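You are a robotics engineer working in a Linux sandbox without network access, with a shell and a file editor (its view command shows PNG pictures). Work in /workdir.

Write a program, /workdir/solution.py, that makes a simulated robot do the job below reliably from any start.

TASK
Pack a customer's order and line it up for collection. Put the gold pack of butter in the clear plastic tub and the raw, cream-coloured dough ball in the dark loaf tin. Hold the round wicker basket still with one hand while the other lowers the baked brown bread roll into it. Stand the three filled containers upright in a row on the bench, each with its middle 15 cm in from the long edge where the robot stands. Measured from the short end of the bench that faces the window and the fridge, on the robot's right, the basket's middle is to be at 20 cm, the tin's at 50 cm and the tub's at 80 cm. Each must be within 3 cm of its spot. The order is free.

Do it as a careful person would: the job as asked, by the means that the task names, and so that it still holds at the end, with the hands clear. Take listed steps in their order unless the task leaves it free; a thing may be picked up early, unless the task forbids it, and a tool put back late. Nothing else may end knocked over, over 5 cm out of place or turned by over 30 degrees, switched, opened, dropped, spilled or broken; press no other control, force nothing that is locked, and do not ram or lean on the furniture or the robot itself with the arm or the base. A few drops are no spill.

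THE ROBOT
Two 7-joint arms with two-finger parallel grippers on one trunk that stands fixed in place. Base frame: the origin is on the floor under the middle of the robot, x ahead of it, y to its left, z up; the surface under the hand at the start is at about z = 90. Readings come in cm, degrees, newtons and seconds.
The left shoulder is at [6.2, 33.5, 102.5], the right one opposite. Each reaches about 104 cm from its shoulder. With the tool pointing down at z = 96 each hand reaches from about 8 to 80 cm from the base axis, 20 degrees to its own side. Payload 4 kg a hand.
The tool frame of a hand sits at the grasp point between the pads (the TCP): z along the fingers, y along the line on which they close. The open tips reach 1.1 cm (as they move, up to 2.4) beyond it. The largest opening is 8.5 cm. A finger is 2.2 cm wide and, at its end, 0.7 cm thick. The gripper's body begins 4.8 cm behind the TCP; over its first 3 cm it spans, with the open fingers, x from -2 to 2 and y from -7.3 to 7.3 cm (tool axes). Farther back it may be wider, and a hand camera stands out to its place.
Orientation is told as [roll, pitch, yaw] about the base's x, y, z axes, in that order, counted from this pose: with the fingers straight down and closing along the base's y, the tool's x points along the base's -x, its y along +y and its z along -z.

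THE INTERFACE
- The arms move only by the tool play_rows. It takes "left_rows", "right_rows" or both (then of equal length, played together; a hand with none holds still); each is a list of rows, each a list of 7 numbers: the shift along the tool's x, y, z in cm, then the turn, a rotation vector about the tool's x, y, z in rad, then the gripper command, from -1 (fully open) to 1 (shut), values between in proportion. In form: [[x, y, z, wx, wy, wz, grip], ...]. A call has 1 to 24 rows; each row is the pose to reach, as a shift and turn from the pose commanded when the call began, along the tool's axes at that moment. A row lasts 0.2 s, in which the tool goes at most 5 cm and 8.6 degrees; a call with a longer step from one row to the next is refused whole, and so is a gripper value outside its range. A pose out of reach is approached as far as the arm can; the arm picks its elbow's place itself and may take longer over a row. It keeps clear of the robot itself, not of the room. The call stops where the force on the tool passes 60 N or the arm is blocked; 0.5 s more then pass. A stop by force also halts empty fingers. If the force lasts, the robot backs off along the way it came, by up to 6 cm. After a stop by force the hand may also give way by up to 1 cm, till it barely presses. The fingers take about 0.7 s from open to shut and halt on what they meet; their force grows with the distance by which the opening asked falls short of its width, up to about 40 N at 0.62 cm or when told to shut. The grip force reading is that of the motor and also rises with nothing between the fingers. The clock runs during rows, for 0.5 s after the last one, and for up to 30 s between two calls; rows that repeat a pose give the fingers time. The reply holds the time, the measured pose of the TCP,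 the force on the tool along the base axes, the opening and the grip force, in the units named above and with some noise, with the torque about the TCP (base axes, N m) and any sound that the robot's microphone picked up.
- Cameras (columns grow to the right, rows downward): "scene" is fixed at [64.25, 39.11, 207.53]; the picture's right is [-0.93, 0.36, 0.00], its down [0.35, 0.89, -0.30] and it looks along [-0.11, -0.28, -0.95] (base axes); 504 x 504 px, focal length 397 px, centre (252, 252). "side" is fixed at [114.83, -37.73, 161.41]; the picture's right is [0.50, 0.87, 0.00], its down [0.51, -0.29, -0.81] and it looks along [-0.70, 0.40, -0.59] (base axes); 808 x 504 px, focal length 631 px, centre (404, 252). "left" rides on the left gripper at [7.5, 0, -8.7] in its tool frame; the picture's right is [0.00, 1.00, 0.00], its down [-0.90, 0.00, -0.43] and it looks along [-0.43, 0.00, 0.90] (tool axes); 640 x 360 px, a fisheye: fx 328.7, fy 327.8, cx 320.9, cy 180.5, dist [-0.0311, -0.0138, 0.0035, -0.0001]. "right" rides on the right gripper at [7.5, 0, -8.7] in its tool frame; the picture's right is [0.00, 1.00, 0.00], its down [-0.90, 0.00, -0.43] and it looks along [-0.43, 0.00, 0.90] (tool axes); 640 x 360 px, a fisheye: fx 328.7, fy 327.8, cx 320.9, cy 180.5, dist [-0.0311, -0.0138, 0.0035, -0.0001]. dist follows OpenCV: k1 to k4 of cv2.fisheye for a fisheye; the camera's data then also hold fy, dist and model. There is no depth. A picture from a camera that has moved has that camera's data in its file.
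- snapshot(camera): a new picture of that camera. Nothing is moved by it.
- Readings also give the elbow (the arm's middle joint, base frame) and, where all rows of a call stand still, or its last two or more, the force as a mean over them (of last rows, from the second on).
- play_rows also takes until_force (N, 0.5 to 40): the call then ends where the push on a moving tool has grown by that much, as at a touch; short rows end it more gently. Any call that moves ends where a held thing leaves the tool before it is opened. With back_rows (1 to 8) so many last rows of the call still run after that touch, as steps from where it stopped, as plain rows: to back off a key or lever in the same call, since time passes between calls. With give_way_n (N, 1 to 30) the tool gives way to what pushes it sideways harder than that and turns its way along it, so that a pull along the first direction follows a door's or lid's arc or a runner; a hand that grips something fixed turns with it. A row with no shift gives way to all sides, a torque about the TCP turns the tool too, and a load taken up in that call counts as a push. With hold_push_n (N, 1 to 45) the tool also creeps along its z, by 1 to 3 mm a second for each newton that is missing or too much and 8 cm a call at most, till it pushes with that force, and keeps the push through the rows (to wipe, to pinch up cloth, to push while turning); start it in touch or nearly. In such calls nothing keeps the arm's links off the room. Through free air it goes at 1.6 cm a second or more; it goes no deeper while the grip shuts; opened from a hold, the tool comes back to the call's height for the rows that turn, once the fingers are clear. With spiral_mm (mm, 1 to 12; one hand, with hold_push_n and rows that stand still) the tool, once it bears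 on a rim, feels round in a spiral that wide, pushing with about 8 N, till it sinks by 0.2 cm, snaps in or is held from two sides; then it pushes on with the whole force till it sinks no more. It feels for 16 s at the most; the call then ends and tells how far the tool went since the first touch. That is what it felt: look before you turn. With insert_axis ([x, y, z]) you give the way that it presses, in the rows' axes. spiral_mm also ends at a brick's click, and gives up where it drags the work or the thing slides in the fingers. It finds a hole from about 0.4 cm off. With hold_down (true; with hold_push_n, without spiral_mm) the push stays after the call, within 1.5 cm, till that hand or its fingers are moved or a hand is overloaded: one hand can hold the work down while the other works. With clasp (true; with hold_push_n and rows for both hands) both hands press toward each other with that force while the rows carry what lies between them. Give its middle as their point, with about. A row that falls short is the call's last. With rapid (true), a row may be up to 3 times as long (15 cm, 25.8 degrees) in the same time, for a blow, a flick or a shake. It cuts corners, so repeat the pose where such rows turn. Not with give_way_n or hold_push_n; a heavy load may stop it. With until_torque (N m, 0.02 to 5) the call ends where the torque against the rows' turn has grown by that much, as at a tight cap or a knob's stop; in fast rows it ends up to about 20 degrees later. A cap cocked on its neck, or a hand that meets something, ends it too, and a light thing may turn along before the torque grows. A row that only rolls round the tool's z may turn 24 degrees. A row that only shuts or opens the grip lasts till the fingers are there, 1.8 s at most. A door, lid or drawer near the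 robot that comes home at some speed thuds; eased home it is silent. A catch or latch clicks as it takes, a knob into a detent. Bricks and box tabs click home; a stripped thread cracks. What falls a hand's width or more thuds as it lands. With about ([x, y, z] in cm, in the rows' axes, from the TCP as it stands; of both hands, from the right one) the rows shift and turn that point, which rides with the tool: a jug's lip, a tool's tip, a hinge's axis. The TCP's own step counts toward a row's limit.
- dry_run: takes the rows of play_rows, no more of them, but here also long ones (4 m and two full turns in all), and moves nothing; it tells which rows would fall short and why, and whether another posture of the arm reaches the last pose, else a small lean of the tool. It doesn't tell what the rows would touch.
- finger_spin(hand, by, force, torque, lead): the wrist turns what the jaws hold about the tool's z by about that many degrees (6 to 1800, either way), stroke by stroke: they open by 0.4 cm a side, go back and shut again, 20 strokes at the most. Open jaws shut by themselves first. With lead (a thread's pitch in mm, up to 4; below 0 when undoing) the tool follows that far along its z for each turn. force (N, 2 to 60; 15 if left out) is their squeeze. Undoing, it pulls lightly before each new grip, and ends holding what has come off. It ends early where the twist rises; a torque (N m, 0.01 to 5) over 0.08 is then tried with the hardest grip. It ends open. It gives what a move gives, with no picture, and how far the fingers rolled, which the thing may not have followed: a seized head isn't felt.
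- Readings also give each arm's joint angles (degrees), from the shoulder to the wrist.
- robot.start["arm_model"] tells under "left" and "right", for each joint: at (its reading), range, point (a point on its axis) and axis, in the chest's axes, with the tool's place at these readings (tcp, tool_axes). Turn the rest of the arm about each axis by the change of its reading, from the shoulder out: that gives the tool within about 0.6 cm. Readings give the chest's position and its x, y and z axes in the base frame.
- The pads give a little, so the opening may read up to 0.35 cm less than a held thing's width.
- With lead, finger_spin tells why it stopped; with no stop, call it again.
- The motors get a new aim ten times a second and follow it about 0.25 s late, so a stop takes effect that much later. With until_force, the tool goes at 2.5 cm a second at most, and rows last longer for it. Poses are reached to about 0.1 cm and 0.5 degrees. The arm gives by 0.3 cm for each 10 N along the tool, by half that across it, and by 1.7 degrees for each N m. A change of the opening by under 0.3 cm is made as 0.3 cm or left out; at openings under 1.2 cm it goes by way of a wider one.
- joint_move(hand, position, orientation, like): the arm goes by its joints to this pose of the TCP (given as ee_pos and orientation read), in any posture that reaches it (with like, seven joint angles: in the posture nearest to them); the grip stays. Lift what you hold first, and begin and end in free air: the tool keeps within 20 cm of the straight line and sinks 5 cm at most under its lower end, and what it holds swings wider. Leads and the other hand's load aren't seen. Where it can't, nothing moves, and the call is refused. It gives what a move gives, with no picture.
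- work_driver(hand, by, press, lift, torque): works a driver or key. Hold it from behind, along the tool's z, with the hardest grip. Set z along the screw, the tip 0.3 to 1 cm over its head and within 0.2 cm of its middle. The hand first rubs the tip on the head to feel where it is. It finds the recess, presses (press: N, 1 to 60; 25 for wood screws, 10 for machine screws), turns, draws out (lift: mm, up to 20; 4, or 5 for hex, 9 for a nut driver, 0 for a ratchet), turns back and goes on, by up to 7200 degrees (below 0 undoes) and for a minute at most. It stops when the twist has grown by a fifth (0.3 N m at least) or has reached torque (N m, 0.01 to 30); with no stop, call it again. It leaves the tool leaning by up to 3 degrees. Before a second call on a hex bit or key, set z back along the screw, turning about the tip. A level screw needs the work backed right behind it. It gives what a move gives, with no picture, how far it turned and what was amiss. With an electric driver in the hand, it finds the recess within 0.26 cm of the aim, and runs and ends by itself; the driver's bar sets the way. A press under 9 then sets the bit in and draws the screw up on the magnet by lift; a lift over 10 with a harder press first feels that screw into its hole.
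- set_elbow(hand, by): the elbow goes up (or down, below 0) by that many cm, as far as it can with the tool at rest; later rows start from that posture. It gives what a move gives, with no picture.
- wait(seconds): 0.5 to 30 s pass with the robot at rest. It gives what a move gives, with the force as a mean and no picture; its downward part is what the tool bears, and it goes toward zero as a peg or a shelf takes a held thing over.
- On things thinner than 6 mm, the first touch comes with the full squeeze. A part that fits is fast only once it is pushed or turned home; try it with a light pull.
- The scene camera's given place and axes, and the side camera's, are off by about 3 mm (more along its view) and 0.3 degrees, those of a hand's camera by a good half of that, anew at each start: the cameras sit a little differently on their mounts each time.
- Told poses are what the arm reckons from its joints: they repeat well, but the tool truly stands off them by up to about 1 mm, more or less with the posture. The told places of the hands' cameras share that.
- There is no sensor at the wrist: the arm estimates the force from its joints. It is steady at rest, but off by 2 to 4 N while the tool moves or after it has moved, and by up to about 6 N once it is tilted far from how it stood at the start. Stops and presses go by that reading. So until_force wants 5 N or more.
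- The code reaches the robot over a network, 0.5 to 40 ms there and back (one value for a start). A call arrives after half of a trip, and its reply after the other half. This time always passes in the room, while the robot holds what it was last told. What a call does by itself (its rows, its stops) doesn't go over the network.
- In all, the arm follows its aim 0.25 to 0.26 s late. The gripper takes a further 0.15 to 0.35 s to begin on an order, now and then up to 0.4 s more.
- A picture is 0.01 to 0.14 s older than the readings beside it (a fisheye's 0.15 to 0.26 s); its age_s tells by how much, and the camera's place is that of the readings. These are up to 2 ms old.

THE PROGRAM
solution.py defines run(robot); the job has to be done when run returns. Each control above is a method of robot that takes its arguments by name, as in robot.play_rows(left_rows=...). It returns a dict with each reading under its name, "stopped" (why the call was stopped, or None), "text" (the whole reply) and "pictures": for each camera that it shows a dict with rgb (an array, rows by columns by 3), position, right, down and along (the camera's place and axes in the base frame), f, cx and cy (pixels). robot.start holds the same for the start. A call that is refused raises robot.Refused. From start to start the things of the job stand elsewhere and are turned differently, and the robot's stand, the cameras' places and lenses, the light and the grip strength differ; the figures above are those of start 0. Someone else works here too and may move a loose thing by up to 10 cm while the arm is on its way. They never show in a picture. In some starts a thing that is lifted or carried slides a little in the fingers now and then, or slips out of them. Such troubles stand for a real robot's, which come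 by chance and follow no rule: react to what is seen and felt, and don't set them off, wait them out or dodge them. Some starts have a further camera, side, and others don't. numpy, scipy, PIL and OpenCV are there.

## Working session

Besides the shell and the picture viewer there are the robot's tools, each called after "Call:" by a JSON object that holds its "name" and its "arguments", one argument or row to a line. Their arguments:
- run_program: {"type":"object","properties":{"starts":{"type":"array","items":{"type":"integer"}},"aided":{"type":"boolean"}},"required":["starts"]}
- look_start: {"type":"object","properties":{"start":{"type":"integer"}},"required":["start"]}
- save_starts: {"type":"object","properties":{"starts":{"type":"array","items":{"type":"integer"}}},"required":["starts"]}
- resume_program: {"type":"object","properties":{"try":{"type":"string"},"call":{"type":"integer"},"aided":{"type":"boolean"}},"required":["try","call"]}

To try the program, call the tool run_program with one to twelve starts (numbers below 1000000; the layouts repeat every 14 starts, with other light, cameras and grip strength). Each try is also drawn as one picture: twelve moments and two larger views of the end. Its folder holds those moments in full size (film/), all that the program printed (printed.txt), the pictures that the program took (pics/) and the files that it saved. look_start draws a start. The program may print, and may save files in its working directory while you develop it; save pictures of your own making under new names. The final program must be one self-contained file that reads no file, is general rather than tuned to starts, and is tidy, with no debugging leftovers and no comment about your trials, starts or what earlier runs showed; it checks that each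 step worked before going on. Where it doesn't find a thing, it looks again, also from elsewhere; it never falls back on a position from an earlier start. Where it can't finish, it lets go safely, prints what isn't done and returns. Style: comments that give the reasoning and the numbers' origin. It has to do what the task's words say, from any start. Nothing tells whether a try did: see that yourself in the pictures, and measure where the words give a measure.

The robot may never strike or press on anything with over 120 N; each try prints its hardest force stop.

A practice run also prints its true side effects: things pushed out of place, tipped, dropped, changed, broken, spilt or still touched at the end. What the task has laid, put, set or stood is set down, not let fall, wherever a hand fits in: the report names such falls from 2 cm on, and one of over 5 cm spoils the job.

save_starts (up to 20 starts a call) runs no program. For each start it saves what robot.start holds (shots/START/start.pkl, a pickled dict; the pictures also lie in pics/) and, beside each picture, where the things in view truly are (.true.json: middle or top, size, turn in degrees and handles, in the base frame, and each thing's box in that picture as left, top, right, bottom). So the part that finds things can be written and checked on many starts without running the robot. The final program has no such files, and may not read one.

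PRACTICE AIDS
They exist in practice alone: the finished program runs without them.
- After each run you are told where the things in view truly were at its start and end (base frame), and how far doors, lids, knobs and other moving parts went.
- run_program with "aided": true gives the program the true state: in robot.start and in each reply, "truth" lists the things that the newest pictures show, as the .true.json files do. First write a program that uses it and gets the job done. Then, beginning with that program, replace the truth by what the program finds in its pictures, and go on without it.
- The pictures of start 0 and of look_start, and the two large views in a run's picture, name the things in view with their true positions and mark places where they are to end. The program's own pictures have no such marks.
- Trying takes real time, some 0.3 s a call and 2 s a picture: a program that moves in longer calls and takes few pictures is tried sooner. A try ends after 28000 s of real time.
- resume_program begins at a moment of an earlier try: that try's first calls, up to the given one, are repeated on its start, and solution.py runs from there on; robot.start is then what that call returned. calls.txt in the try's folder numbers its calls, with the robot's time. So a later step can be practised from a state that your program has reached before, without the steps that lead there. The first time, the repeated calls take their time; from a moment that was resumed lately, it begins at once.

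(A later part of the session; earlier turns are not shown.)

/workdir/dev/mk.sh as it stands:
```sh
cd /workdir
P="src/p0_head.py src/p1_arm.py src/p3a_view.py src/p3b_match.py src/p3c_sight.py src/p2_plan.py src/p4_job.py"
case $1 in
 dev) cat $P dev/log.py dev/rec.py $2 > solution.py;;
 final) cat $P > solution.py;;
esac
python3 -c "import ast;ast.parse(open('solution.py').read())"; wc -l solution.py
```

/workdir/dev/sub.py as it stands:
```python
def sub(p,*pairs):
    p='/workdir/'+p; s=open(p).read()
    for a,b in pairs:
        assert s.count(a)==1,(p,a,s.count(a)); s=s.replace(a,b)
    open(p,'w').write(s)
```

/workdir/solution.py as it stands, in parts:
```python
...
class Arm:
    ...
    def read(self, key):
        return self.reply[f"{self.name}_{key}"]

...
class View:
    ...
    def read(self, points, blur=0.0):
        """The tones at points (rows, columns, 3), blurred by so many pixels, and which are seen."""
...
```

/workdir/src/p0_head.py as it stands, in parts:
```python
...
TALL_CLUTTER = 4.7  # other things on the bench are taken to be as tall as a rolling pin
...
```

```bash
cd /workdir; cat src/p2_plan.py src/p4_job.py
```

```text
# ------------------------------------------------------------------------------------------------
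# Planning: which hand takes a thing how, and along which way
# ------------------------------------------------------------------------------------------------

def rim_grips(thing):
    """Poses that pinch a container's wall, and a cost for each. The pads lie flat on the wall; the
    hand may swing sideways along it, which adds reach and makes room."""
    shape = thing.shape
    if thing.name == "basket":
        places = [(a, shape.half[0], 0, 0) for a in range(0, 360, 20)]
    else:
        places = [(a, shape.half[1], 0, 0) for a in (90, 270)]
        if thing.name == "tub":
            places += [(a, shape.half[0], 0, 0) for a in (0, 180)]
        else:   # off its middle the tin hangs askew, but dough in it may leave no other place
            places += [(a, shape.half[1], s, 2.5) for a in (90, 270) for s in (-7.5, 7.5)]
    options = [(*place, swing, flip) for place in places
               for swing in (0, -15, 15, -30, 30, -40, 40) for flip in (1, -1)]
    angle, out, along, cost, swing, flip = np.array(options, float).T
    normal, tangent = heading(thing.yaw + angle), heading(thing.yaw + angle + 90)
    at = (thing.base + normal * (out - shape.wall / 2)[:, None] + tangent * along[:, None]
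          + UP * (shape.height - 0.5))
    sin, cos = np.sin(np.radians(shape.pinch)), np.cos(np.radians(shape.pinch))
    across = normal * cos - UP * sin
    fingers = np.einsum("nij,nj->ni", turn(across, swing), -UP * cos - normal * sin)
    across = across * flip[:, None]
    return Pose(at, np.stack([np.cross(across, fingers), across, fingers], -1)), cost + (swing / 35) ** 2


def item_grips(thing, yaws, pitches):
    """Poses that take a content from above, closing across the given yaws."""
    yaw, pitch = (grid.ravel() for grid in np.meshgrid(yaws, pitches))
    if thing.name in SOFT:
        # Soft things are widest 1.7 cm up, so the open fingers' lower corners go to 0.5 cm.
        lean = np.radians(np.abs(pitch))
        height = 0.5 + tip_reach(WIDEST) * np.cos(lean) + 1.1 * np.sin(lean)
    else:
        # By its upper half only: the finger links then stay high, where the tub is wide.
        height = np.full(len(yaw), thing.shape.height - 0.1)
    return Pose(thing.base + height[:, None] * UP, pitched(yaw, pitch)), yaw, pitch


def closed_on(thing, pose):
    """Where the hand is once it has closed at this pose (see Arm.grip)."""
    shape = thing.shape
    return pose.backed(tip_reach(shape.squeeze) - tip_reach(shape.gape)) if thing.name in SOFT else pose


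@dataclass(frozen=True)
class Step:
    """One thing carried by one hand."""
    arm: Arm
    thing: Thing
    pick: Pose
    goal: Thing
    place: Pose
    merit: float
    into: Thing = None      # the container that it goes into
    helper: Arm = None      # the hand that holds this container still,
    hold: Pose = None       # and where

    def following(self, into, hold):
        """The same step for the container as it has been seen since."""
        goal = replace(self.goal, x=into.x, y=into.y, yaw=self.goal.yaw + into.yaw - self.into.yaw)
        return replace(self, into=into, hold=hold, goal=goal, place=self.place.carried(self.into, into))


@dataclass(frozen=True)
class Planner:
    """Judges poses and ways by the room round them, for one state of the bench."""
    arms: tuple
    bench: Bench
    things: dict
    clutter: Callable       # gives the distance of points from it, as seen from above
    clutter_height: float
    margin: float           # the least room that is accepted; under 1 cm it also takes more reach
    failed: list            # poses of the hand in steps that kept going wrong

    def after(self, moved):
        return replace(self, things=rearranged(self.things, moved))

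    def filled(self, name):
        item = self.things.get(CONTENT.get(name))
        return item is not None and name in self.things and self.things[name].holds(item)

    def placed(self, name, within=ON_SPOT):
        return name in self.things and self.things[name].apart(self.bench.spot(name)) < within

    def undone(self, within=ON_SPOT):
        empty = [name for name in CONTENT if not self.filled(name)]
        astray = [name for name in CONTENT if not self.placed(name, within)]
        return ([f"the {CONTENT[name]} is not in the {name}" for name in empty]
                + [f"the {name} is not on its spot" for name in astray])

    def load(self, name):
        """The names of a thing and of what lies in it."""
        holder = self.things[name]
        return (name, *(item.name for item in self.things.values()
                        if item.name not in CONTENT and holder.holds(item)))

    def room(self, points, skip=(), other=None):
        """Distance of points from the things, the clutter and the other arm's balls."""
        # Clutter is mostly lower than assumed, and its map is coarse: it counts for 1 cm less.
        room = slab(self.clutter(points), points[..., 2] - BENCH_Z - self.clutter_height) + 1.0
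        for thing in self.things.values():
            if thing.name not in skip:
                room = np.minimum(room, thing.distance(points))
        if other is not None:
            gaps = cdist(points.reshape(-1, 3), other[0]) - other[1]
            room = np.minimum(room, gaps.min(-1).reshape(room.shape) - 0.8)     # extra care
        return room

    def hand_room(self, poses, opening, touched, skip=(), other=None):
        """Least room round the hand at each pose. It is meant to be close to the touched things,
        so its pads may meet them and the rest has only to miss them."""
        middles, radii = hand_balls(opening)
        points = poses.points(middles)
        room = self.room(points, (*skip, *(thing.name for thing in touched)), other) - radii
        body, radii = points[..., PADS:, :], radii[PADS:]
        close = np.min([body[..., 2] - BENCH_Z] + [thing.distance(body) for thing in touched], axis=0)
        return np.minimum(room.min(-1), (close - radii).min(-1) + 1.3)

    def merit(self, arm, poses, opening, touched, skip=(), other=None):
        """How good poses are to come to and leave along the fingers; -inf where they won't do."""
        slack = np.minimum(arm.slack(poses), arm.slack(poses.hover()))
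        merit, able = np.full(len(poses), -np.inf), np.flatnonzero(slack > self.margin - 1.0)
        if len(able):
            way = stacked([poses[able].backed(by) for by in (0, 2, 4, 7, 10)])
            room = self.hand_room(way, opening, touched, skip, other).min(0)
            crossing = np.maximum(0, -arm.side * poses.at[able, 1])     # into the other arm's half
            merit[able] = np.where(room < self.margin, -np.inf, np.minimum(room, 3.0)
                                   + 0.4 * np.minimum(slack[able], 3.0) - crossing / 40)
        for pose in self.failed:    # what keeps going wrong is tried in another way, if there is one
            alike = np.linalg.norm(poses.axes - pose.axes, axis=(-2, -1)) < 0.15    # within 6 degrees
            merit -= 3.0 * (alike & (np.linalg.norm(poses.at - pose.at, axis=-1) < 2))
        return merit

    def way(self, step):
        """The lowest clear way for a step, as (lifted pose, corner or None, pose over the goal).
        A thing that is carried low comes to no harm if it slips."""
        arm, thing, wary = step.arm, step.thing, replace(self, clutter_height=TALL_CLUTTER)
        start = closed_on(thing, step.pick)
        hull, skip = start.local(thing.hull()), self.load(thing.name)
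        other = step.helper and step.helper.balls(step.hold, step.into.shape.held)

        def room(poses):
            hand = wary.hand_room(poses, thing.shape.held, (), skip, other)
            return np.minimum(hand, wary.room(poses.points(hull), skip, other).min(-1))

        chord = step.place.at - start.at
        aside = np.cross(UP, chord) / max(np.hypot(*chord[:2]), 1e-6)
        least = step.into.shape.height + 2.2 if step.into else 0    # it may slide in the fingers
        for lift in sorted({max(lift, least) for lift in (1.5, 4.0, 6.5, 9.0, 12.0)}):
            high = start.raised(lift - (thing.foot - BENCH_Z))
            over = step.place.raised(lift - (step.goal.foot - BENCH_Z))
            if step.helper:     # come down on a slant, from the side away from the holding hand
                over = Pose(over.at + 0.25 * (step.into.base - step.hold.at) * [1, 1, 0], over.axes)
            enough = min(1.2, room(high) - 0.1, max(room(over) - 0.1, self.margin))
            for offset in (0, -5, 5, -10, 10, -16, 16):
                via = (high.at + over.at) / 2 + offset * aside if offset else None
                path = arm.between(high, over, level=True, via=via, step=1.5)
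                if (room(path).min() >= enough and arm.slack(path).min() > -1.0
                        and (via is None or self.bench.inside(via) > 8)):
                    return high, via, over
        return None

    def best(self, steps):
        """The best of the steps that has a way; those far down the list aren't worth the time."""
        steps = sorted(steps, key=lambda step: -step.merit)[:12]
        return next((step for step in steps if self.way(step)), None)

    def free(self, goal, gap):
        hull = goal.hull()
        return (self.room(hull, self.load(goal.name)).min() > gap and self.bench.inside(hull).min() > 0
                and all(thing.beside(goal.base) > 0 and goal.beside(thing.base) > 0
                        for thing in self.things.values() if thing.name not in self.load(goal.name)))

    def shift(self, spot):
        """Carry a container by its rim to a spot, and stand it square to the bench."""
        thing, steps = self.things[spot.name], []
        grips, cost = rim_grips(thing)
        square = wrap(spot.yaw - thing.yaw, 180 if thing.name == "tin" else 90)
        turns = {"basket": (0, -30, 30), "tin": (square, 0), "tub": (square, 0)}[thing.name]
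        for arm in self.arms:
            picks = self.merit(arm, grips, thing.shape.gape, [thing]) - cost
            able = np.flatnonzero(picks > -np.inf)
            for rank, by in enumerate(turns):
                goal = replace(spot, yaw=thing.yaw + by)
                if not (len(able) and self.free(goal, max(self.margin, 0.6))):
                    continue
                places = grips[able].carried(thing, goal)
                merits = picks[able] - 1.5 * rank + self.merit(
                    arm, places, thing.shape.release, [goal], self.load(thing.name))
                for n in np.argsort(-merits)[:8]:
                    pick, place = grips[able[n]], places[n]
                    turned = arm.yaw_and_lean(place)[0] - arm.yaw_and_lean(pick)[0]
                    # Not the long way round the last joint's gap.
                    if merits[n] > -np.inf and abs(turned - by) < 90:
                        steps.append(Step(arm, thing, pick, goal, place, merits[n]))
        return self.best(steps)

    def transfers(self, arm, goal, yaws, into=None, other=None):
        """Steps that take a content to a goal, with the hand at one of these yaws there."""
        thing = self.things[goal.name]
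        # The tub has no room for a hand that leans much.
        pitches = np.arange(-16, 17, 8) if into and into.name == "tub" else np.arange(-48, 49, 8)
        across = (0, 180) if thing.name == "butter" else np.arange(0, 360, 15)
        picks, pick_yaw, pick_pitch = item_grips(thing, thing.yaw + np.array(across), pitches)
        places, place_yaw, place_pitch = item_grips(goal, yaws, pitches)
        first = self.merit(arm, picks, thing.shape.gape, [thing], other=other)
        if thing.name == "dough":
            # Across its narrow side, which just fits between the fingers. That side is best told
            # from straight above, as the camera looks at a pitch of -25 degrees.
            first -= (wrap(pick_yaw - thing.yaw, 180) / 20) ** 2 + np.abs(pick_pitch + 25) / 30
        places = closed_on(thing, places)
        last = self.merit(arm, places, thing.shape.release, [into] if into else [], [thing.name], other)
        # Butter has to come down as level as it lay. A soft lump settles by itself, but the dough
        # is nearly as long as the tin is wide, and may catch on its wall if it is tipped.
        tipped = np.abs(pick_pitch[:, None] - place_pitch)
        twists = arm.posture(picks)[3][:, None] - arm.posture(places)[3]
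        merits = (first[:, None] + last - (pick_pitch[:, None] / 35) ** 2 - np.abs(twists) / 120
                  - ((tipped / 6) ** 2 if thing.name == "dough" else tipped / 12))
        merits[tipped > (16 if thing.name in SOFT else 0)] = -np.inf
        steps = []
        for i, k in zip(*np.unravel_index(np.argsort(-merits, axis=None)[:12], merits.shape)):
            if merits[i, k] > -np.inf:
                laid = replace(goal, yaw=thing.yaw + place_yaw[k] - pick_yaw[i])
                steps.append(Step(arm, thing, picks[i], laid, places[k], merits[i, k], into))
        return steps

    def lay(self, spot):
        """Lay a content on the bench at a spot."""
        yaws = self.things[spot.name].yaw + np.arange(0, 360, 30)
        steps = [step for arm in self.arms for step in self.transfers(arm, spot, yaws)]
        return self.best([step for step in steps if self.free(step.goal, 1.0 + self.margin)])

    def fill(self, name):
        """Put a container's content into it."""
        into = self.things[name]
        goal = replace(self.things[CONTENT[name]], x=into.x, y=into.y, foot=BENCH_Z + FLOOR)
        if name != "basket":
            # The open hand fits into the tin and the tub only with its width along their length.
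            yaws = into.yaw + np.array([90, 270])
            return self.best([step for arm in self.arms
                              for step in self.transfers(arm, goal, yaws, into)])
        steps = []
        grips, cost = rim_grips(into)
        for helper, arm in (self.arms, self.arms[::-1]):
            holds = self.merit(helper, grips, into.shape.gape, [into]) - cost / 2
            # The holding hand keeps to its own side of the basket, so the arms don't cross.
            wrists = grips.backed(HAND).at - into.base
            toward = (helper.shoulder - arm.shoulder) / np.linalg.norm(helper.shoulder - arm.shoulder)
            holds[wrists @ toward < 5] = -np.inf
            for n in np.argsort(-holds)[:10]:
                if holds[n] > -np.inf:
                    other = helper.balls(grips[n], into.shape.held)
                    best = self.transfers(arm, goal, np.arange(0, 360, 20), into, other)[:3]
                    steps += [replace(step, helper=helper, hold=grips[n], merit=step.merit + holds[n])
                              for step in best]
        return self.best(steps)

    def useful(self):
        """A step that does a part of the job, if one is possible now."""
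        known = [name for name in CONTENT if name in self.things]
        empty = [name for name in known if CONTENT[name] in self.things and not self.filled(name)]
        step = None
        for name in empty:      # dough lies where the tin is pinched, so the tin is filled at its spot
            if not step and (name == "basket" or self.placed(name)):
                step = self.fill(name)
        for name in known:
            if not step and not self.placed(name):
                step = self.shift(self.bench.spot(name))
                # An empty basket or tub only goes to its spot if it can be filled there.
                if step and name != "tin" and name in empty and not self.after(step.goal).fill(name):
                    step = None
        if not step and "tub" in empty and not self.placed("tub"):
            step = self.fill("tub")
        return step

    def left_over(self):
        """How many parts of the job remain after all the useful steps that can follow."""
        step = self.useful()
        return self.after(step.goal).left_over() if step else len(self.undone())

    def free_spots(self, name):
        """Free places near a thing, nearest first and well apart, off the others' spots."""
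        thing, spots = self.things[name], []
        others = [self.bench.spot(other) for other in CONTENT if other != name]
        gap = 1.5 + 1.5 * self.margin
        for far in (7, 11, 15, 20, 26, 33):
            for angle in range(0, 360, 15):
                x, y, _ = thing.base + far * heading(angle)
                spot = replace(thing, x=x, y=y, foot=BENCH_Z)
                hull = spot.hull()
                if (all(spot.apart(taken) > 6 for taken in spots) and self.free(spot, gap)
                        and all(other.beside(hull).min() > gap for other in others)
                        and self.bench.inside(hull).min() > 3):
                    spots.append(spot)
        return spots

    def making_room(self):
        """The shortest move of a thing out of the way after which most of the job can be done."""
        packed = [CONTENT[name] for name in CONTENT if self.filled(name)]
        spots = [spot for name in self.things if name not in packed for spot in self.free_spots(name)]

        def effort(spot):   # handling does a soft thing no good, and a placed container is done
            done = spot.name in CONTENT and self.placed(spot.name)
            return (spot.apart(self.things[spot.name]) + 6 * (spot.name in SOFT)
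                    + 20 * done * (1 + self.filled(spot.name)))

        best, least = None, len(self.undone())
        for spot in sorted(spots, key=effort):
            step = self.shift(spot) if spot.name in CONTENT else self.lay(spot)
            left = self.after(step.goal).left_over() if step else least
            if left < least:
                best, least = step, left
            if not least:
                break
        return best


# ------------------------------------------------------------------------------------------------
# Doing the job
# ------------------------------------------------------------------------------------------------

MOST_ROUNDS = 30    # the job takes six to eight steps when nothing goes wrong
# Least room, least contrast of clutter, and its height. A tight fit is taken only where nothing else
# is left; after that a faint patch is taken for shade, and last the hand feels its way down beside
# clutter that may be as flat as a scraper.
STANDARDS = ((1.0, 0.2, TALL_CLUTTER), (0.3, 0.2, TALL_CLUTTER), (0.3, 0.5, TALL_CLUTTER), (0.3, 0.5, 2.0))


def touch(thing):
    """The push that ends a move: twice the error of the reading, or less than dents soft food."""
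    return 6.0 if thing.name in SOFT else 8.0


class Job:
    def __init__(self, robot):
        self.arms = (Arm(robot, "left"), Arm(robot, "right"))
        self.sight = Sight(robot, self.arms)
        self.failed = []        # poses of the hand in steps that kept going wrong
        self.setbacks = 0       # since the last step that worked
        self.standard = STANDARDS[0]

    def planner(self, margin):
        sight, (_, contrast, height) = self.sight, self.standard
        clutter = sight.clutter.distances(contrast)
        return Planner(self.arms, sight.bench, sight.things, clutter, height, margin, self.failed)

    def next_step(self):
        for self.standard in STANDARDS if self.planner(0).undone() else ():
            planner = self.planner(self.standard[0])
            step = planner.useful() or planner.making_room()
            if step:
                return step
        return None

    def aimed(self, thing, pose):
        """A thing as the latest look shows it, and the pose that goes with it, if the plan holds."""
        if thing.name not in self.sight.sighted:
            raise Setback(f"the {thing.name} is not to be seen where it was")
        seen = self.sight.things[thing.name]
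        # A soft thing is all but round, so its turn is hard to tell from afar.
        turned = abs(seen.yaw - thing.yaw) > (45 if thing.name in SOFT else 12)
        if seen.apart(thing) > 2.0 or turned or seen.stance != thing.stance:
            raise Setback(f"the {thing.name} stands otherwise than was planned for")
        return seen, pose.carried(thing, seen)

    def approach(self, arm, thing, pose):
        """Bring the open hand close over a thing, looking on the way; gives both as corrected."""
        arm.travel(pose.hover(), thing.shape.gape)
        for names in ([thing.name], LOOKS):     # at the last moment everything is looked at
            self.sight.inspect(arm, names)
            thing, pose = self.aimed(thing, pose)
            if self.planner(0).merit(arm, pose[None], thing.shape.gape, [thing]) == -np.inf:
                raise Setback(f"there is no room to take the {thing.name} as planned")
            arm.move(pose.backed(6.0), step=2.0)
        return thing, pose

    def take(self, arm, thing, pose):
        shape, soft = thing.shape, thing.name in SOFT
        self.sight.doubt(thing)
        if arm.feel(pose, touch(thing)) > 0.7:
            raise Setback(f"the hand met something on its way to the {thing.name}")
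        opening = arm.grip(shape.squeeze, keep_tips=soft)
        width = shape.wall or 2 * shape.half[1]     # the pads give by up to 0.35 cm
        if not arm.holding() or not (soft or width - 0.45 < opening < width + 0.6):
            raise Setback(f"the fingers didn't close on the {thing.name}")

    def set_down(self, arm, thing, place):
        """Lower what is held until it stands; gives by how much that was too early."""
        if thing.name not in SOFT:
            return arm.feel(place.raised(-0.25), touch(thing))      # a little too deep, to touch
        # A soft thing creeps down in the grip by about 0.5 cm. Its light touch may be no more than
        # a brush against a wall, so it is tried once more.
        early = arm.feel(place.raised(0.4), touch(thing))
        return arm.feel(place.raised(0.4), touch(thing)) if early > 0.7 else early

    def let_go(self, arm, thing):
        arm.grip(max(arm.asked, thing.shape.release))
        arm.withdraw()

    def deliver(self, step, high, via, over):
        """Take a held thing to its place; gives the step as it was carried out."""
        arm, thing = step.arm, step.thing
        arm.move(high, step=1.5)
        if not arm.holding():
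            raise Setback(f"the {thing.name} didn't come along")
        arm.move(over, level=True, via=via, step=2.5)
        if step.into and not step.helper:
            load = arm.pose.points(closed_on(thing, step.pick).local(thing.hull()))
            self.sight.inspect(arm, [step.into.name], load)
            into, over = self.aimed(step.into, over)
            step = step.following(into, None)
            arm.move(over, step=1.5)
        if step.helper and not step.helper.holding():
            raise Setback(f"the {step.into.name} is no longer held")
        if step.into:
            self.sight.doubt(step.into)
        # A thing that has slid in the fingers stands early, a container's rim by up to 3.5 cm.
        if self.set_down(arm, thing, step.place) > (3.5 if thing.name in CONTENT else 2.0):
            raise Setback(f"the {thing.name} met something on its way down")
        return step

    def put_back(self, step, high, via):
        """Return a thing the way it came; if that is barred, lower it where it is."""
        arm, pick = step.arm, closed_on(step.thing, step.pick)
        with suppress(Setback):
            if arm.holding():
                arm.move(arm.pose.raised(max(0, high.at[2] - arm.pose.at[2])), step=1.5)
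                ahead, back = (np.linalg.norm(arm.pose.at - end.at) for end in (step.place, high))
                arm.move(high, level=True, via=via if ahead < back else None, step=2.5)
        with suppress(Setback):
            if arm.holding():
                self.set_down(arm, step.thing, arm.pose.raised(pick.at[2] - arm.pose.at[2]))

    def carry(self, step):
        arm = step.arm
        if step.helper:
            step = step.following(*self.approach(step.helper, step.into, step.hold))
            step.helper.raise_elbow()
            self.take(step.helper, step.into, step.hold)
        elif step.into:     # the container is measured while nothing blocks the view
            arm.travel(step.place.hover())
            self.sight.inspect(arm, [step.into.name])
            step = step.following(self.aimed(step.into, step.place)[0], None)
        thing, pick = self.approach(arm, step.thing, step.pick)
        step = replace(step, thing=thing, pick=pick)
        planner = self.planner(0)
        if step.into:
            still = step.helper or not step.into.differs(planner.things[step.into.name], 1.1)
        else:
            still = planner.free(step.goal, 0)
        way = still and planner.way(step)
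        if not way:
            raise Setback(f"the way for the {thing.name} has changed")
        self.take(arm, thing, pick)
        try:
            step = self.deliver(step, *way)
        except Setback:
            self.put_back(step, *way[:2])
            raise
        self.let_go(arm, thing)
        self.sight.expect(step.goal)
        arm.move(step.place.hover())
        self.sight.inspect(arm, [thing.name, step.into and step.into.name])

    def attempt(self, step):
        try:
            self.carry(step)
            self.setbacks = 0
        except Setback as reason:
            print(f"Trying anew: {reason}.")
            self.setbacks += 1
            if self.setbacks > 1:       # a single one is mostly chance, not the fault of the poses
                self.failed += [step.pick, step.place]
            self.let_go(step.arm, step.thing)
        if step.helper:
            self.let_go(step.helper, step.into)

    def run(self):
        sight, surveyed = self.sight, True
        sight.survey()
        if sight.bench is None:
            print("Nothing is done: the bench's edges are not to be seen.")
            return
        for _ in range(MOST_ROUNDS):
            step = self.next_step()
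            if step:
                self.attempt(step)
                sight.update()
            elif surveyed:
                break
            # Look closely over everything before the job is left, when a thing has gone missing,
            # and when one setback follows another.
            surveyed = not step or not sight.sighted.issuperset(sight.things) or self.setbacks > 1
            if surveyed:
                sight.survey()
        unseen = [f"the {name} is not to be seen" for name in LOOKS if name not in sight.sighted]
        for what in self.planner(0).undone(3.0) + unseen:
            print(f"Not done: {what}.")


def run(robot):
    Job(robot).run()
```

```bash
cd /workdir; cat src/p3a_view.py src/p3c_sight.py
```

```text
# ------------------------------------------------------------------------------------------------
# Pictures
# ------------------------------------------------------------------------------------------------

# Logarithms of R, G and B are mixed into lightness, redness and yellowness. Exposure and colour
# cast then only add a constant, which is taken off by counting from the bench's own colour.
TONES = np.array([[1 / 3, 1 / 3, 1 / 3], [1, -1, 0], [0, 1, -1]], np.float32).T
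FISHEYE_RADIUS = 335    # px; beyond it the picture is black


def grid(xs, ys, z):
    x, y = np.meshgrid(xs, ys, indexing="ij")
    return np.stack([x, y, np.full_like(x, z)], -1)


class View:
    """One picture, to be read at places in the room. The given balls hide what is behind them."""

    def __init__(self, picture, balls, correction=0.0):
        self.camera = picture
        self.screens = []       # opaque containers, whose walls hide what lies low
        self.eye = np.array(picture["position"], float) + correction
        self.axes = np.array([picture[key] for key in ("right", "down", "along")], float).T
        clear = np.ones(picture["rgb"].shape[:2], np.float32)
        if "dist" in picture:
            v, u = np.indices(clear.shape)
            clear[np.hypot(u - picture["cx"], v - picture["cy"]) > FISHEYE_RADIUS] = 0
        middles, radii = balls
        ahead = (middles - self.eye) @ self.axes[:, 2] > radii
        sizes = 1.3 * radii[ahead] / self.pixel_size(middles[ahead]) + 4
        for (u, v), size in zip(self.pixels(middles[ahead]).clip(-9999, 9999), sizes):
            cv2.circle(clear, (round(u), round(v)), round(size), 0, -1)
        # The 8 keeps the grain of dark pixels from growing in the logarithm.
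        self.layers = np.dstack([np.log(picture["rgb"].astype(np.float32) + 8) @ TONES, clear])
        tones, seen = self.read(grid(np.arange(38.0, 90), np.arange(-48.0, 48), BENCH_Z))
        if seen.any():
            wood = seen & (tones[0] > np.percentile(tones[0, seen], 80) - 0.5)
            self.layers[..., :3] -= np.median(tones[:, wood], axis=1)

    def pixel_size(self, points):
        return np.linalg.norm(points - self.eye, axis=-1) / self.camera["f"]

    def pixels(self, points):
        camera, rays = self.camera, (points - self.eye) @ self.axes
        if "dist" in camera:
            off = np.maximum(np.hypot(rays[..., 0], rays[..., 1]), 1e-9)
            angle = np.minimum(np.arctan2(off, rays[..., 2]), 1.5)
            scale = angle * np.polyval([*camera["dist"][::-1], 1], angle ** 2) / off
        else:
            scale = 1 / np.maximum(rays[..., 2], 1e-3)
        focal = [camera["f"], camera.get("fy", camera["f"])]
        return rays[..., :2] * scale[..., None] * focal + [camera["cx"], camera["cy"]]

    def read(self, points, blur=0.0):
        """The tones at points (rows, columns, 3), blurred by so many pixels, and which are seen."""
        layers = cv2.GaussianBlur(self.layers, (0, 0), blur) if blur > 0.5 else self.layers
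        values = cv2.remap(layers, self.pixels(points).astype(np.float32), None, cv2.INTER_LINEAR)
        seen = values[..., 3] > 0.97
        for screen in self.screens:
            below = screen.foot + screen.shape.height - points[..., 2:]
            if below.min() > 1.0:
                rays = self.eye - points
                at_rim = screen.beside(points + rays * below / rays[..., 2:])
                seen &= np.where(screen.beside(points) < 0, at_rim < -screen.shape.wall, at_rim > 0.3)
        return np.moveaxis(values[..., :3], -1, 0), seen


# ------------------------------------------------------------------------------------------------
# Looking
# ------------------------------------------------------------------------------------------------

# Poses of the left hand (x, y, yaw, pitch; the right one mirrors them) for a look over the bench:
# first over its two edges, then further afield, with the camera turned to look straight down.
VIEWPOINTS = (((40, 16, 0, 0), (39, 50, 50, 0)), ((58, 12, 180, -30), (56, 48, 180, -30)))
VIEW_Z = BENCH_Z + 33       # the hand's camera then sees some 90 by 45 cm
NEAR = 15.0                 # someone else moves a thing by 10 cm at the most


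class Sight:
    """What is known of the bench, kept up to date from pictures."""

    def __init__(self, robot, arms):
        self.robot, self.arms = robot, arms
        # The fixed cameras, and by how much their told places have to be corrected.
        self.fixed = {camera: 0.0 for camera in ("scene", "side") if camera in robot.start["pictures"]}
        self.bench, self.clutter = None, Clutter()
        self.things = {}
        self.evidence = {name: [] for name in LOOKS}    # its best pictures since a thing last moved
        self.sighted = set()        # the things that the latest look has borne out

    def views(self, cameras, load=None):
        self.robot.wait(seconds=0.5)        # a picture is up to 0.26 s older than its camera's place
        balls = [arm.balls(arm.pose, arm.read("opening"), arm.read("elbow")) for arm in self.arms]
        if load is not None:
            balls.append((np.vstack([load, load.mean(0)]), np.r_[np.full(len(load), 0.6), 2.6]))
        balls = [np.concatenate(parts) for parts in zip(*balls)]
        return [View(self.robot.snapshot(camera=camera)["pictures"][camera], balls,
                     self.fixed.get(camera, 0.0)) for camera in cameras]

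    def settled(self, thing):
        """A thing at the height where it would rest; None where it can't be."""
        others = [other for other in self.things.values() if other.name != thing.name]
        if self.bench.inside(thing.base) < 1:
            return None
        if thing.name in CONTENT:
            firm = [other for other in others if other.name in CONTENT and other.name in self.sighted]
            return None if any(other.overlaps(thing, -1.5) for other in firm) else thing
        return replace(thing, foot=BENCH_Z + FLOOR * any(other.holds(thing) for other in others))

    def search(self, views, name, around):
        """The best match of a thing, near a place or else on the whole bench, and its sureness."""
        low, high = self.bench.corner[:2], (100, 85)        # as far as the arms reach
        if around:
            low, high = around.base[:2] - NEAR, around.base[:2] + NEAR
        best, most = None, 0.0
        for stance in [key[len(name):] for key in SHAPES if key.startswith(name)]:
            found = guesses(views, Thing(name, 0, 0, stance=stance), low, high)
            for guess in filter(None, map(self.settled, found)):
                telling = best_views(views, guess)
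                match = truest(telling, guess)
                sure = sureness(telling, match) - (0.05 if stance else 0)
                if sure > most:
                    best, most = match, sure
            if most > 0.45:
                break
        return best, most

    def track(self, views, name, everywhere):
        """See whether a thing is still where it was, else where it is, and measure its place."""
        look, prior = LOOKS[name], self.things.get(name)
        self.sighted.discard(name)
        for view in views:
            view.screens = [self.things[screen] for screen in OPAQUE if screen in self.things]
        found, sure, packed = None, 0.0, bool(prior) and prior.foot > BENCH_Z
        if prior:
            telling = best_views(views, prior)
            if not telling:
                return
            match = fit(telling, prior)
            sure = sureness(telling, match)
            # Nothing in an empty container has its content's colour, so there a faint outline does.
            if sure > (0.15 if packed else look.least):
                found = match
        if not found or not (packed or sure > 0.6):
            match, rival = self.search(views, name, None if everywhere else prior)
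            if rival > max(look.least + 0.05, sure + 0.12):
                found = match
        if not found:
            return
        # Older pictures still count unless it is further off than the errors of these explain.
        error = max(0.1, *(worth(view, found) for view in views)) ** -0.5
        if prior and not prior.differs(found, 0.5 + 1.6 * error):
            found = prior
        else:
            self.evidence[name] = []
        self.evidence[name] = best_views(views + self.evidence[name], found)
        found = truest(self.evidence[name], found)
        if prior:       # of the yaws at which it looks the same, the one nearest to what was known
            found = replace(found, yaw=prior.yaw + wrap(found.yaw - prior.yaw, look.period or 1e-6))
        self.things = rearranged(self.things, self.settled(found) or found)
        self.sighted.add(name)

    def take_in(self, views, everywhere):
        self.sighted = set()
        for name in LOOKS:      # the containers come first, as they may hide or hold the rest
            self.track(views, name, everywhere)
        self.clutter.update(views, self.things.values(), self.bench)

    def views_at_rest(self):
        for arm in self.arms:
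            arm.withdraw()
        for arm in self.arms:
            arm.retire()
        return self.views([*self.fixed, *(arm.name for arm in self.arms)])

    def views_from(self, arm, poses):
        views = []
        for pose in poses:
            arm.visit(pose)
            views += self.views([arm.name])
        arm.retire()
        return views

    def views_from_above(self, thing):
        """From 30 cm, and as near as can be to a pitch of -25 degrees, which looks straight down."""
        place = thing.base + 20 * UP
        arm = min(self.arms, key=lambda arm: np.linalg.norm(place - arm.shoulder))
        x, y, _ = arm.shoulder - place
        yaw = np.degrees(np.arctan2(y, x))
        poses = [Pose(place, pitched(yaw, pitch)) for pitch in (-25, -10, -40, 0)]
        return self.views_from(arm, [max(poses, key=lambda pose: min(arm.slack(pose), 0))])

    def update(self):
        """Take the hands out of the way and look with all cameras."""
        self.take_in(self.views_at_rest(), everywhere=False)

    def calibrate(self, views):
        """A fixed camera misplaces all things alike, by up to 2 cm; the hands' closer pictures tell
        by how much."""
        things = [self.things[name] for name in self.sighted]
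        for camera, view in zip(self.fixed, views):
            errors = [thing.base - fit([view], thing).base for thing in things if worth(view, thing)]
            if len(errors) > 2:
                view.eye += np.median(errors, axis=0)
                self.fixed[camera] += np.median(errors, axis=0)

    def doubtful(self, name):
        """Whether a thing needs a close look: a faint match may be something else, or flour, and
        the dough's narrow side can't be told from afar."""
        thing, views = self.things[name], self.evidence[name]
        close = any(clarity(view, thing.base) > 2.9 for view in views)      # as from 40 cm above
        return not close and (name == "dough" or sureness(views, thing) < 0.45)

    def survey(self):
        """Look over the bench with the hands' cameras too, and further afield if need be."""
        views = []
        for viewpoints in VIEWPOINTS:
            for arm in self.arms:
                views += self.views_from(arm, [
                    Pose(np.array([x, arm.side * y, VIEW_Z]), pitched(arm.side * yaw, pitch))
                    for x, y, yaw, pitch in viewpoints])
            at_rest = self.views_at_rest()
            views += at_rest
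            self.bench = self.bench or find_bench(views)
            if not self.bench:
                continue
            self.take_in(views, everywhere=True)
            self.calibrate(at_rest)
            for name in 2 * list(LOOKS):    # a close look may turn up another match
                if name in self.sighted and self.doubtful(name):
                    views += self.views_from_above(self.things[name])
                    self.track(views, name, everywhere=True)
            sighted = self.sighted
            self.update()       # in case a thing was moved in the meantime
            self.sighted |= sighted
            if len(self.sighted) == len(LOOKS):
                return
        # What was seen being packed is still taken to be there; anything else is lost.
        self.things = {name: thing for name, thing in self.things.items()
                       if name in self.sighted or thing.foot > BENCH_Z}

    def inspect(self, arm, names, load=None):
        """Look at some things from where a hand is; load is the hull of what it carries."""
        views = self.views([arm.name, "scene"], load)
        for name in LOOKS:
            if name in names and name in self.things:
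                self.track(views, name, everywhere=False)

    def doubt(self, thing):
        """A thing is about to be touched, which voids the pictures of it and of what it holds."""
        for name, other in self.things.items():
            if name == thing.name or thing.holds(other):
                self.evidence[name] = []

    def expect(self, moved):
        self.things = rearranged(self.things, moved)
```

```bash
cd /workdir; cat src/p3b_match.py
```

```text
# ------------------------------------------------------------------------------------------------
# Finding things, the bench and clutter in pictures
# ------------------------------------------------------------------------------------------------

@dataclass(frozen=True)
class Look:
    """How a thing shows in a picture; the numbers are measured from pictures of it."""
    sign: Callable      # of lightness, redness and yellowness; higher on the thing than round it
    faint: float        # a step of this size in the sign counts as half of a sure edge
    tones: tuple        # the ranges of lightness, redness and yellowness inside its outline
    least: float        # the sureness from which on it counts as seen
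    period: float = 0   # the turn after which it looks the same; 0 for round things
    band: float = 0     # where only its rim stands out: the rim's width


# Where a sign is cut off, more would only bring out the thing's print or the grain of the wood.
LOOKS = {
    "tin": Look(lambda light, red, yellow: np.minimum(-0.5 * light - 2 * yellow, 0.75), 0.2,
                ((-2.0, -0.25), (-0.2, 0.08), (-0.4, 0.02)), 0.2, 180),
    # Its rim is lighter than the shade beside it, and than the weave inside.
    "basket": Look(lambda light, red, yellow: light, 0.05,
                   ((-0.7, 0.25), (-0.04, 0.2), (-0.04, 0.2)), 0.3, band=0.6),
    # The clear lip draws whatever is behind it toward a light grey.
    "tub": Look(lambda light, red, yellow: -np.hypot(0.6 * (light + 0.1), red + yellow + 0.5), 0.03,
                ((-0.4, 0.25), (-0.1, 0.1), (-0.17, 0.04)), 0.22, 180, band=1.45),
    "butter": Look(lambda light, red, yellow: np.minimum(yellow, 0.6), 0.2,
                   ((-1.5, 0.25), (-0.08, 0.3), (0.2, 3.0)), 0.22, 180),
    "roll": Look(lambda light, red, yellow: np.maximum(3 * red - 0.3 * light, 0.1), 0.1,
                 ((-0.7, 0.15), (0.1, 0.4), (-0.05, 0.35)), 0.3),
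    # Lighter than wood, and more yellow for its redness than wood or flour are.
    "dough": Look(lambda light, red, yellow: light - 3 * red + 1.3 * yellow, 0.1,
                  ((-0.2, 0.4), (-0.13, 0.02), (-0.18, 0.12)), 0.35, 180),
}


@cache
def body(name):
    """Points whose outline is what the cameras see of a thing, in its own axes."""
    shape = SHAPES[name]
    if name == "basket":
        rings = [(6.3, (8.82, 8.82), 8.82)]
    elif name == "tub":
        rings = [(9.85, (8.75, 8.1), 3.7)]
    elif name == "tin":
        rings = [(0.0, (9.6, 3.6), 1.0), (6.7, (12.55, 6.55), 1.7)]
    elif name in SOFT:          # a dome that is widest 1.3 cm up
        rings = [(1.3 + np.sin(a) * (shape.height - 1.0 if a > 0 else 1.3),
                  np.cos(a) * np.array(shape.half), np.cos(a) * shape.corner)
                 for a in np.radians([-60, -30, 0, 15, 30, 45, 60, 75])]
    else:
        rings = [(z, shape.half, shape.corner) for z in (0.15, shape.height - 0.15)]
    return np.vstack([np.c_[points, np.full(len(points), z)] for z, half, corner in rings
                      for points in [outline(half, corner, 0.5)[0]]])


def contour_height(thing):
    return thing.foot + (body(thing.name)[-1, 2] if thing.name in CONTENT else thing.shape.height / 2)


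def contour(thing, eye, count):
    """Evenly spaced points on a thing's outline as seen from eye, and their outward normals."""
    z = contour_height(thing)
    rays = body(thing.name + thing.stance) @ thing.axes.T + thing.base - eye
    flat = eye + rays * ((z - eye[2]) / rays[:, 2:])
    loop = flat[cv2.convexHull(flat[:, :2].astype(np.float32), returnPoints=False).ravel()]
    points = evenly(loop, count)
    normals = np.cross(np.roll(points, -1, 0) - np.roll(points, 1, 0), UP)
    return points, normals / np.linalg.norm(normals, axis=1, keepdims=True)


def slope(values, width, axis=-1):
    """The height of the step down at each place, for steps that are blurred by about width."""
    orders = [int(n == axis % values.ndim) for n in range(values.ndim)]
    return -2.5 * np.ravel(width)[-1] * ndimage.gaussian_filter(values, width, order=orders)


def clarity(view, points):
    """A picture shows a place the better the nearer it is, and the more from above."""
    rays = view.eye - points
    return view.pixel_size(points) ** -0.5 * (rays[..., 2] / np.linalg.norm(rays, axis=-1)) ** 3


def precision(view, points, normals):
    """One over the squared error that is to be expected of an edge's place in a picture.

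    A camera is off by up to 0.3 degrees and a few mm. Where the line of sight slants across the
    edge this grows, and an error of the edge's height is added."""
    rays = view.eye - points
    slant = (rays * normals).sum(-1) / rays[..., 2]
    camera = 0.12 + 0.005 * np.linalg.norm(rays, axis=-1)
    return 1 / (camera ** 2 * (1 + slant ** 2) + (0.7 * slant) ** 2)


def worth(view, thing):
    """How well a picture tells a thing's place; under a third of the outline is of no use."""
    points, normals = contour(thing, view.eye, 40)
    shown = view.read(points[None])[1][0]
    return np.mean(shown * precision(view, points, normals)) if shown.mean() > 0.35 else 0.0


def best_views(views, thing):
    """The few pictures that tell most about a thing. Those from one place share their errors, so
    only one of them is taken: among equals the first."""
    best = []
    for value, view in sorted(((worth(view, thing), view) for view in views), key=lambda each: -each[0]):
        if value > 0 and all(np.linalg.norm(view.eye - other.eye) > 3 for other in best):
            best.append(view)
    return best[:5]


SPACING = 0.08
ACROSS = np.arange(-50, 41) * SPACING   # where a picture is read across an outline


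def crossings(view, thing):
    """Lines across a thing's outline: their places and directions, how sure an edge is along each,
    the tones along it, and what of it is seen."""
    look = LOOKS[thing.name]
    points, normals = contour(thing, view.eye, 240)
    tones, seen = view.read(points[:, None] + ACROSS[:, None] * normals[:, None])
    # Each three neighbouring lines are merged, against the grain of the picture.
    sign = look.sign(*tones).reshape(80, 3, -1).mean(1)
    # The blur grows with the distance, as the error of a camera's calibration does.
    width = (0.1 + 0.002 * np.linalg.norm(thing.base - view.eye)) / SPACING
    seen = ndimage.minimum_filter1d(seen.reshape(80, 3, -1).all(1), 1 + 2 * round(1.5 * width))
    step = slope(sign, (0, width))
    if look.band:
        step = (seen * step - ndimage.shift(seen * step, (0, round(look.band / SPACING)), order=0)) / 2
    # A bold edge counts little more than a faint one, so that a whole faint outline beats a part
    # of some other thing's.
    sure = seen * step / (np.abs(step) + look.faint)
    return points[1::3], normals[1::3], sure, tones[:, 1::3], seen


def fit(views, thing):
    """Shift and turn a thing until its outline lies on the edges in the pictures."""
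    twist = {"roll": 0, "basket": 0, "dough": 24}.get(thing.name, 5)
    for scale in (1.0, 0.4, 0.15):
        shifts, turns = np.linspace(-1.4, 1.4, 15), np.unique(np.linspace(-twist, twist, 7))
        nudges = scale * np.stack(np.meshgrid(shifts, shifts, turns), -1).reshape(-1, 3)
        sums = np.zeros(len(nudges))
        for view in views:
            points, normals, sure, _, _ = crossings(view, thing)
            moves = np.c_[normals[:, :2], np.radians(np.cross(points - thing.base, normals)[:, 2])]
            at = np.clip((nudges @ moves.T - ACROSS[0]) / SPACING, 0, len(ACROSS) - 1.001)
            line, index = np.arange(len(moves)), at.astype(int)
            sure = sure[line, index] + (at - index) * np.diff(sure)[line, index]
            sums += (sure * precision(view, points, normals)).mean(1)
        sums /= sum(worth(view, thing) for view in views) + 1e-9
        # Along a side whose ends aren't seen nothing tells its place, and it stays where it is.
        dx, dy, dyaw = nudges[np.argmax(sums - 0.015 * np.hypot(nudges[:, 0], nudges[:, 1]))]
        thing = replace(thing, x=thing.x + dx, y=thing.y + dy, yaw=thing.yaw + dyaw)
    return thing


def sureness(views, thing):
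    """How well pictures bear a thing out, from 0 to 1: an edge along its outline, with its colour
    inside. Other things often match a part of the outline, so only the worse half counts."""
    depth = 1.2 if thing.name in CONTENT else 3.0
    low, high = np.transpose(LOOKS[thing.name].tones)
    scores, weights = [0.0], [0.4]      # a doubt that one distant glimpse doesn't outweigh
    for view in views:
        _, _, sure, tones, seen = crossings(view, thing)
        on, inside = seen[:, ACROSS == 0].ravel(), seen & (-depth < ACROSS) & (ACROSS < -0.3 * depth)
        if on.sum() < 16 or not inside.any():
            continue
        # Stretches of a tenth of the outline are judged; each may be off as the calibration is.
        leeway = 0.25 + 0.005 * np.linalg.norm(thing.base - view.eye)
        stretches = ndimage.uniform_filter1d(sure[on][:, np.abs(ACROSS) < leeway], 8, 0, mode="wrap")
        colour = np.median(tones[:, inside], axis=1)
        if np.all((low < colour) & (colour < high)):
            scores.append(np.sort(stretches.max(1))[:on.sum() // 2].mean())
        else:
            scores.append(0.0)
        weights.append(clarity(view, thing.base) * on.mean())
    # Glare can hide a thing from one camera, so the pictures that do show it count for more.
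    return np.sqrt(np.average(np.maximum(scores, 0) ** 2, weights=weights))


def snugness(views, thing):
    """How closely a thing's outline lies on the edges in the pictures; it only serves to compare."""
    lines = [(view, *crossings(view, thing)) for view in views]
    return sum(sure[:, ACROSS == 0].ravel() @ precision(view, points, normals)
               for view, points, normals, sure, _, _ in lines)


def truest(views, thing):
    """A thing fitted to pictures. The sides of the dough and the tub differ by only 1 to 1.4 cm, and
    a pack that stands up is hard to read from afar, so these are also tried at other turns."""
    if thing.name == "dough":
        matches = [fit(views, replace(thing, yaw=thing.yaw + by)) for by in (0, -60, 60)]
        return max(matches, key=lambda match: snugness(views, match))
    match = fit(views, thing)
    if thing.name == "tub" or thing.stance:
        turned = fit(views, replace(match, yaw=match.yaw + 90))
        if sureness(views, turned) > sureness(views, match) + 0.02:
            return turned
    return match


def edge_map(views, points, sign, faint, width):
    """How sure a downward edge of a sign is along x and y, at each point of a square grid."""
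    cell = points[1, 0, 0] - points[0, 0, 0]
    edges, weights = 0.0, 1e-6
    for view in views:
        tones, seen = view.read(points, blur=0.4 * cell / view.pixel_size(points).min())
        step = np.stack([slope(sign(*tones), (width, width), axis) for axis in (0, 1)], -1)
        part = (ndimage.minimum_filter(seen, 5) * clarity(view, points))[..., None]
        edges = edges + part * step / (np.linalg.norm(step, axis=-1, keepdims=True) + faint)
        weights = weights + part
    return (edges / weights).astype(np.float32)


def guesses(views, thing, low, high):
    """The four likeliest poses of a thing with its middle between two corners, to about a cm."""
    look, cell = LOOKS[thing.name], 0.4
    rim = round((np.hypot(*thing.shape.half) + 1) / cell)
    xs, ys = (np.arange(a - rim * cell, b + rim * cell, cell) for a, b in zip(low, high))
    edges = edge_map(views, grid(xs, ys, contour_height(thing)), look.sign, look.faint,
                     0.8 if look.band else 1.3)
    yaws = np.arange(0, look.period, 60 / thing.shape.half[0]) if look.period else [0.0]
    scores = []
    for yaw in yaws:
        spots, normals = contour(replace(thing, x=0, y=0, yaw=yaw), 1e4 * UP, 400)
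        pattern = np.zeros((2 * rim + 1, 2 * rim + 1, 2), np.float32)
        for inset, sense in [(0, 1), (look.band, -1)] if look.band else [(0, 1)]:
            cells = np.round((spots - inset * normals)[:, :2] / cell).astype(int) + rim
            np.add.at(pattern, tuple(cells.T), sense * normals[:, :2])
        scores.append(cv2.matchTemplate(edges, pattern, cv2.TM_CCORR))
    best, which = np.max(scores, axis=0), np.argmax(scores, axis=0)
    peaks = np.argwhere(best == ndimage.maximum_filter(best, 11))
    peaks = peaks[np.argsort(-best[tuple(peaks.T)])[:4]]
    return [replace(thing, x=xs[i + rim], y=ys[k + rim], yaw=yaws[which[i, k]]) for i, k in peaks]


def find_bench(views):
    """The two straight edges, at a right angle, where light wood ends toward the robot and toward
    its right. None if they don't show."""
    cell = 0.25
    # Seen at a slant, the edges show as if they lay half a cm under the top.
    points = grid(np.arange(5, 90, cell), np.arange(-90, 60, cell), BENCH_Z - 0.5)
    edges = edge_map(views, points, lambda light, red, yellow: np.clip(light + yellow, -0.8, -0.05),
                     0.2, 1.3)
    found = []
    for yaw in np.arange(-15, 15.1, 0.25):
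        axes = turn(UP, yaw)[:2, :2]
        offsets = np.round((points[..., :2] @ axes + 150) / cell).astype(int)
        rising = -edges @ axes
        # For each line square to an axis: the length of sure edge that lies on it.
        lengths = [ndimage.gaussian_filter1d(
            np.bincount(offsets[..., n].ravel(), rising[..., n].ravel()), 1.0) * cell for n in (0, 1)]
        corner = axes @ [length.argmax() * cell - 150 for length in lengths]
        found.append(([length.max() for length in lengths], Bench(np.r_[corner, BENCH_Z], yaw)))
    lengths, bench = max(found, key=lambda each: sum(each[0]))
    return bench if min(lengths) > 10 else None     # more than the edge of any loose thing gives


class Clutter:
    """A map of what else lies on the bench: whatever is duller than the wood and flour near it."""
    CELL = 0.5

    def __init__(self):
        self.points = grid(np.arange(0, 110, self.CELL), np.arange(-90, 100, self.CELL), BENCH_Z + 1)
        self.tone = np.full(self.points.shape[:2], np.nan)
        self.contrast = np.zeros_like(self.tone)

    def cells(self, points):
        return (points - self.points[0, 0])[..., :2] / self.CELL

    def covered(self, things, eye):
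        """Which cells the things hide from an eye, with 1.5 cm more for errors of their places."""
        mask = np.zeros(self.tone.shape, np.uint8)
        for thing in things:
            rays = thing.hull() - eye
            cells = self.cells(eye + rays * (self.points[0, 0, 2] - eye[2]) / rays[:, 2:])
            cv2.fillConvexPoly(mask, cv2.convexHull(np.round(cells[:, ::-1]).astype(np.int32)), 1)
        return ndimage.binary_dilation(mask, iterations=round(1.5 / self.CELL))

    def update(self, views, things, bench):
        sums, weights = 0.0, 1e-9
        for view in views:
            blur = 0.5 * self.CELL / view.pixel_size(self.points).min()
            (light, red, yellow), seen = view.read(self.points, blur)
            part = (seen & ~self.covered(things, view.eye)) * clarity(view, self.points) ** 2
            # Steel and plastic are less yellow than the bench, turned wood is more red.
            sums, weights = sums + part * (light + yellow - red), weights + part
        # Cells that are seen only at a flat angle keep what is known of them.
        self.tone = np.where(weights > 0.3, sums / weights, self.tone)
        self.tone[(bench.inside(self.points) < 2) | self.covered(things, 1e4 * UP)] = np.nan
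        near = ndimage.generic_filter(self.tone[::4, ::4], lambda tones: np.median(
            np.r_[0, tones[~np.isnan(tones)]]), 13).repeat(4, 0).repeat(4, 1)       # over 26 cm
        # A thing's shade fades over a few cm, and is deeper beside the tall opaque containers.
        shade = sum((0.9 if thing.name in OPAQUE else 0.35)
                    * np.exp(-np.maximum(thing.beside(self.points), 0) / 2.5) for thing in things)
        self.contrast = near - self.tone - shade

    def distances(self, contrast):
        """A function that tells how far points are from clutter of at least this contrast."""
        taken = ndimage.binary_opening(self.contrast > contrast, np.ones((3, 3)))
        taken[-1, -1] = True        # a far corner, so that a bare bench has distances too
        gaps = self.CELL * (ndimage.distance_transform_edt(~taken) - 0.5)
        return lambda points: ndimage.map_coordinates(gaps, np.moveaxis(self.cells(points), -1, 0),
                                                      order=1, mode="nearest")
```

```bash
cd /workdir; python3 - <<'E'
exec(open('dev/sub.py').read())
sub('src/p4_job.py',("""STANDARDS = ((1.0, 0.2, TALL_CLUTTER), (0.3, 0.2, TALL_CLUTTER), (0.3, 0.5, TALL_CLUTTER), (0.3, 0.5, 2.0))""",
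"""STANDARDS = ((1.0, 0.2, TALL_CLUTTER), (0.3, 0.2, TALL_CLUTTER),
             (0.3, 0.5, TALL_CLUTTER), (0.3, 0.5, 2.0))"""))
E
sh dev/mk.sh final; python3 -m pyflakes solution.py 2>&1 | head; cp solution.py tmp/final_b.py; grep -n -i -E "start[ _0-9]|trial|debug|earlier run|open\(|pickle|truth" solution.py; cat dev/rep.sh
```

```text
1530 solution.py
python3.13: No module named pyflakes
243:        """The pose that keeps its hold on a thing which goes from start to end."""
351:        """Poses from start to end in steps that a row may take. With level, the lean turns along
1165:        start = closed_on(thing, step.pick)
# short report of run folders: sh dev/rep.sh runs/015_*
for r in "$@"; do echo "== $r"; grep -h "STEP\|Trying\|Not done\|Nothing\|BENCH\|END\|MOVED\|NONE\|Traceback\|Error" $r/log.txt | cut -c1-150; done
```

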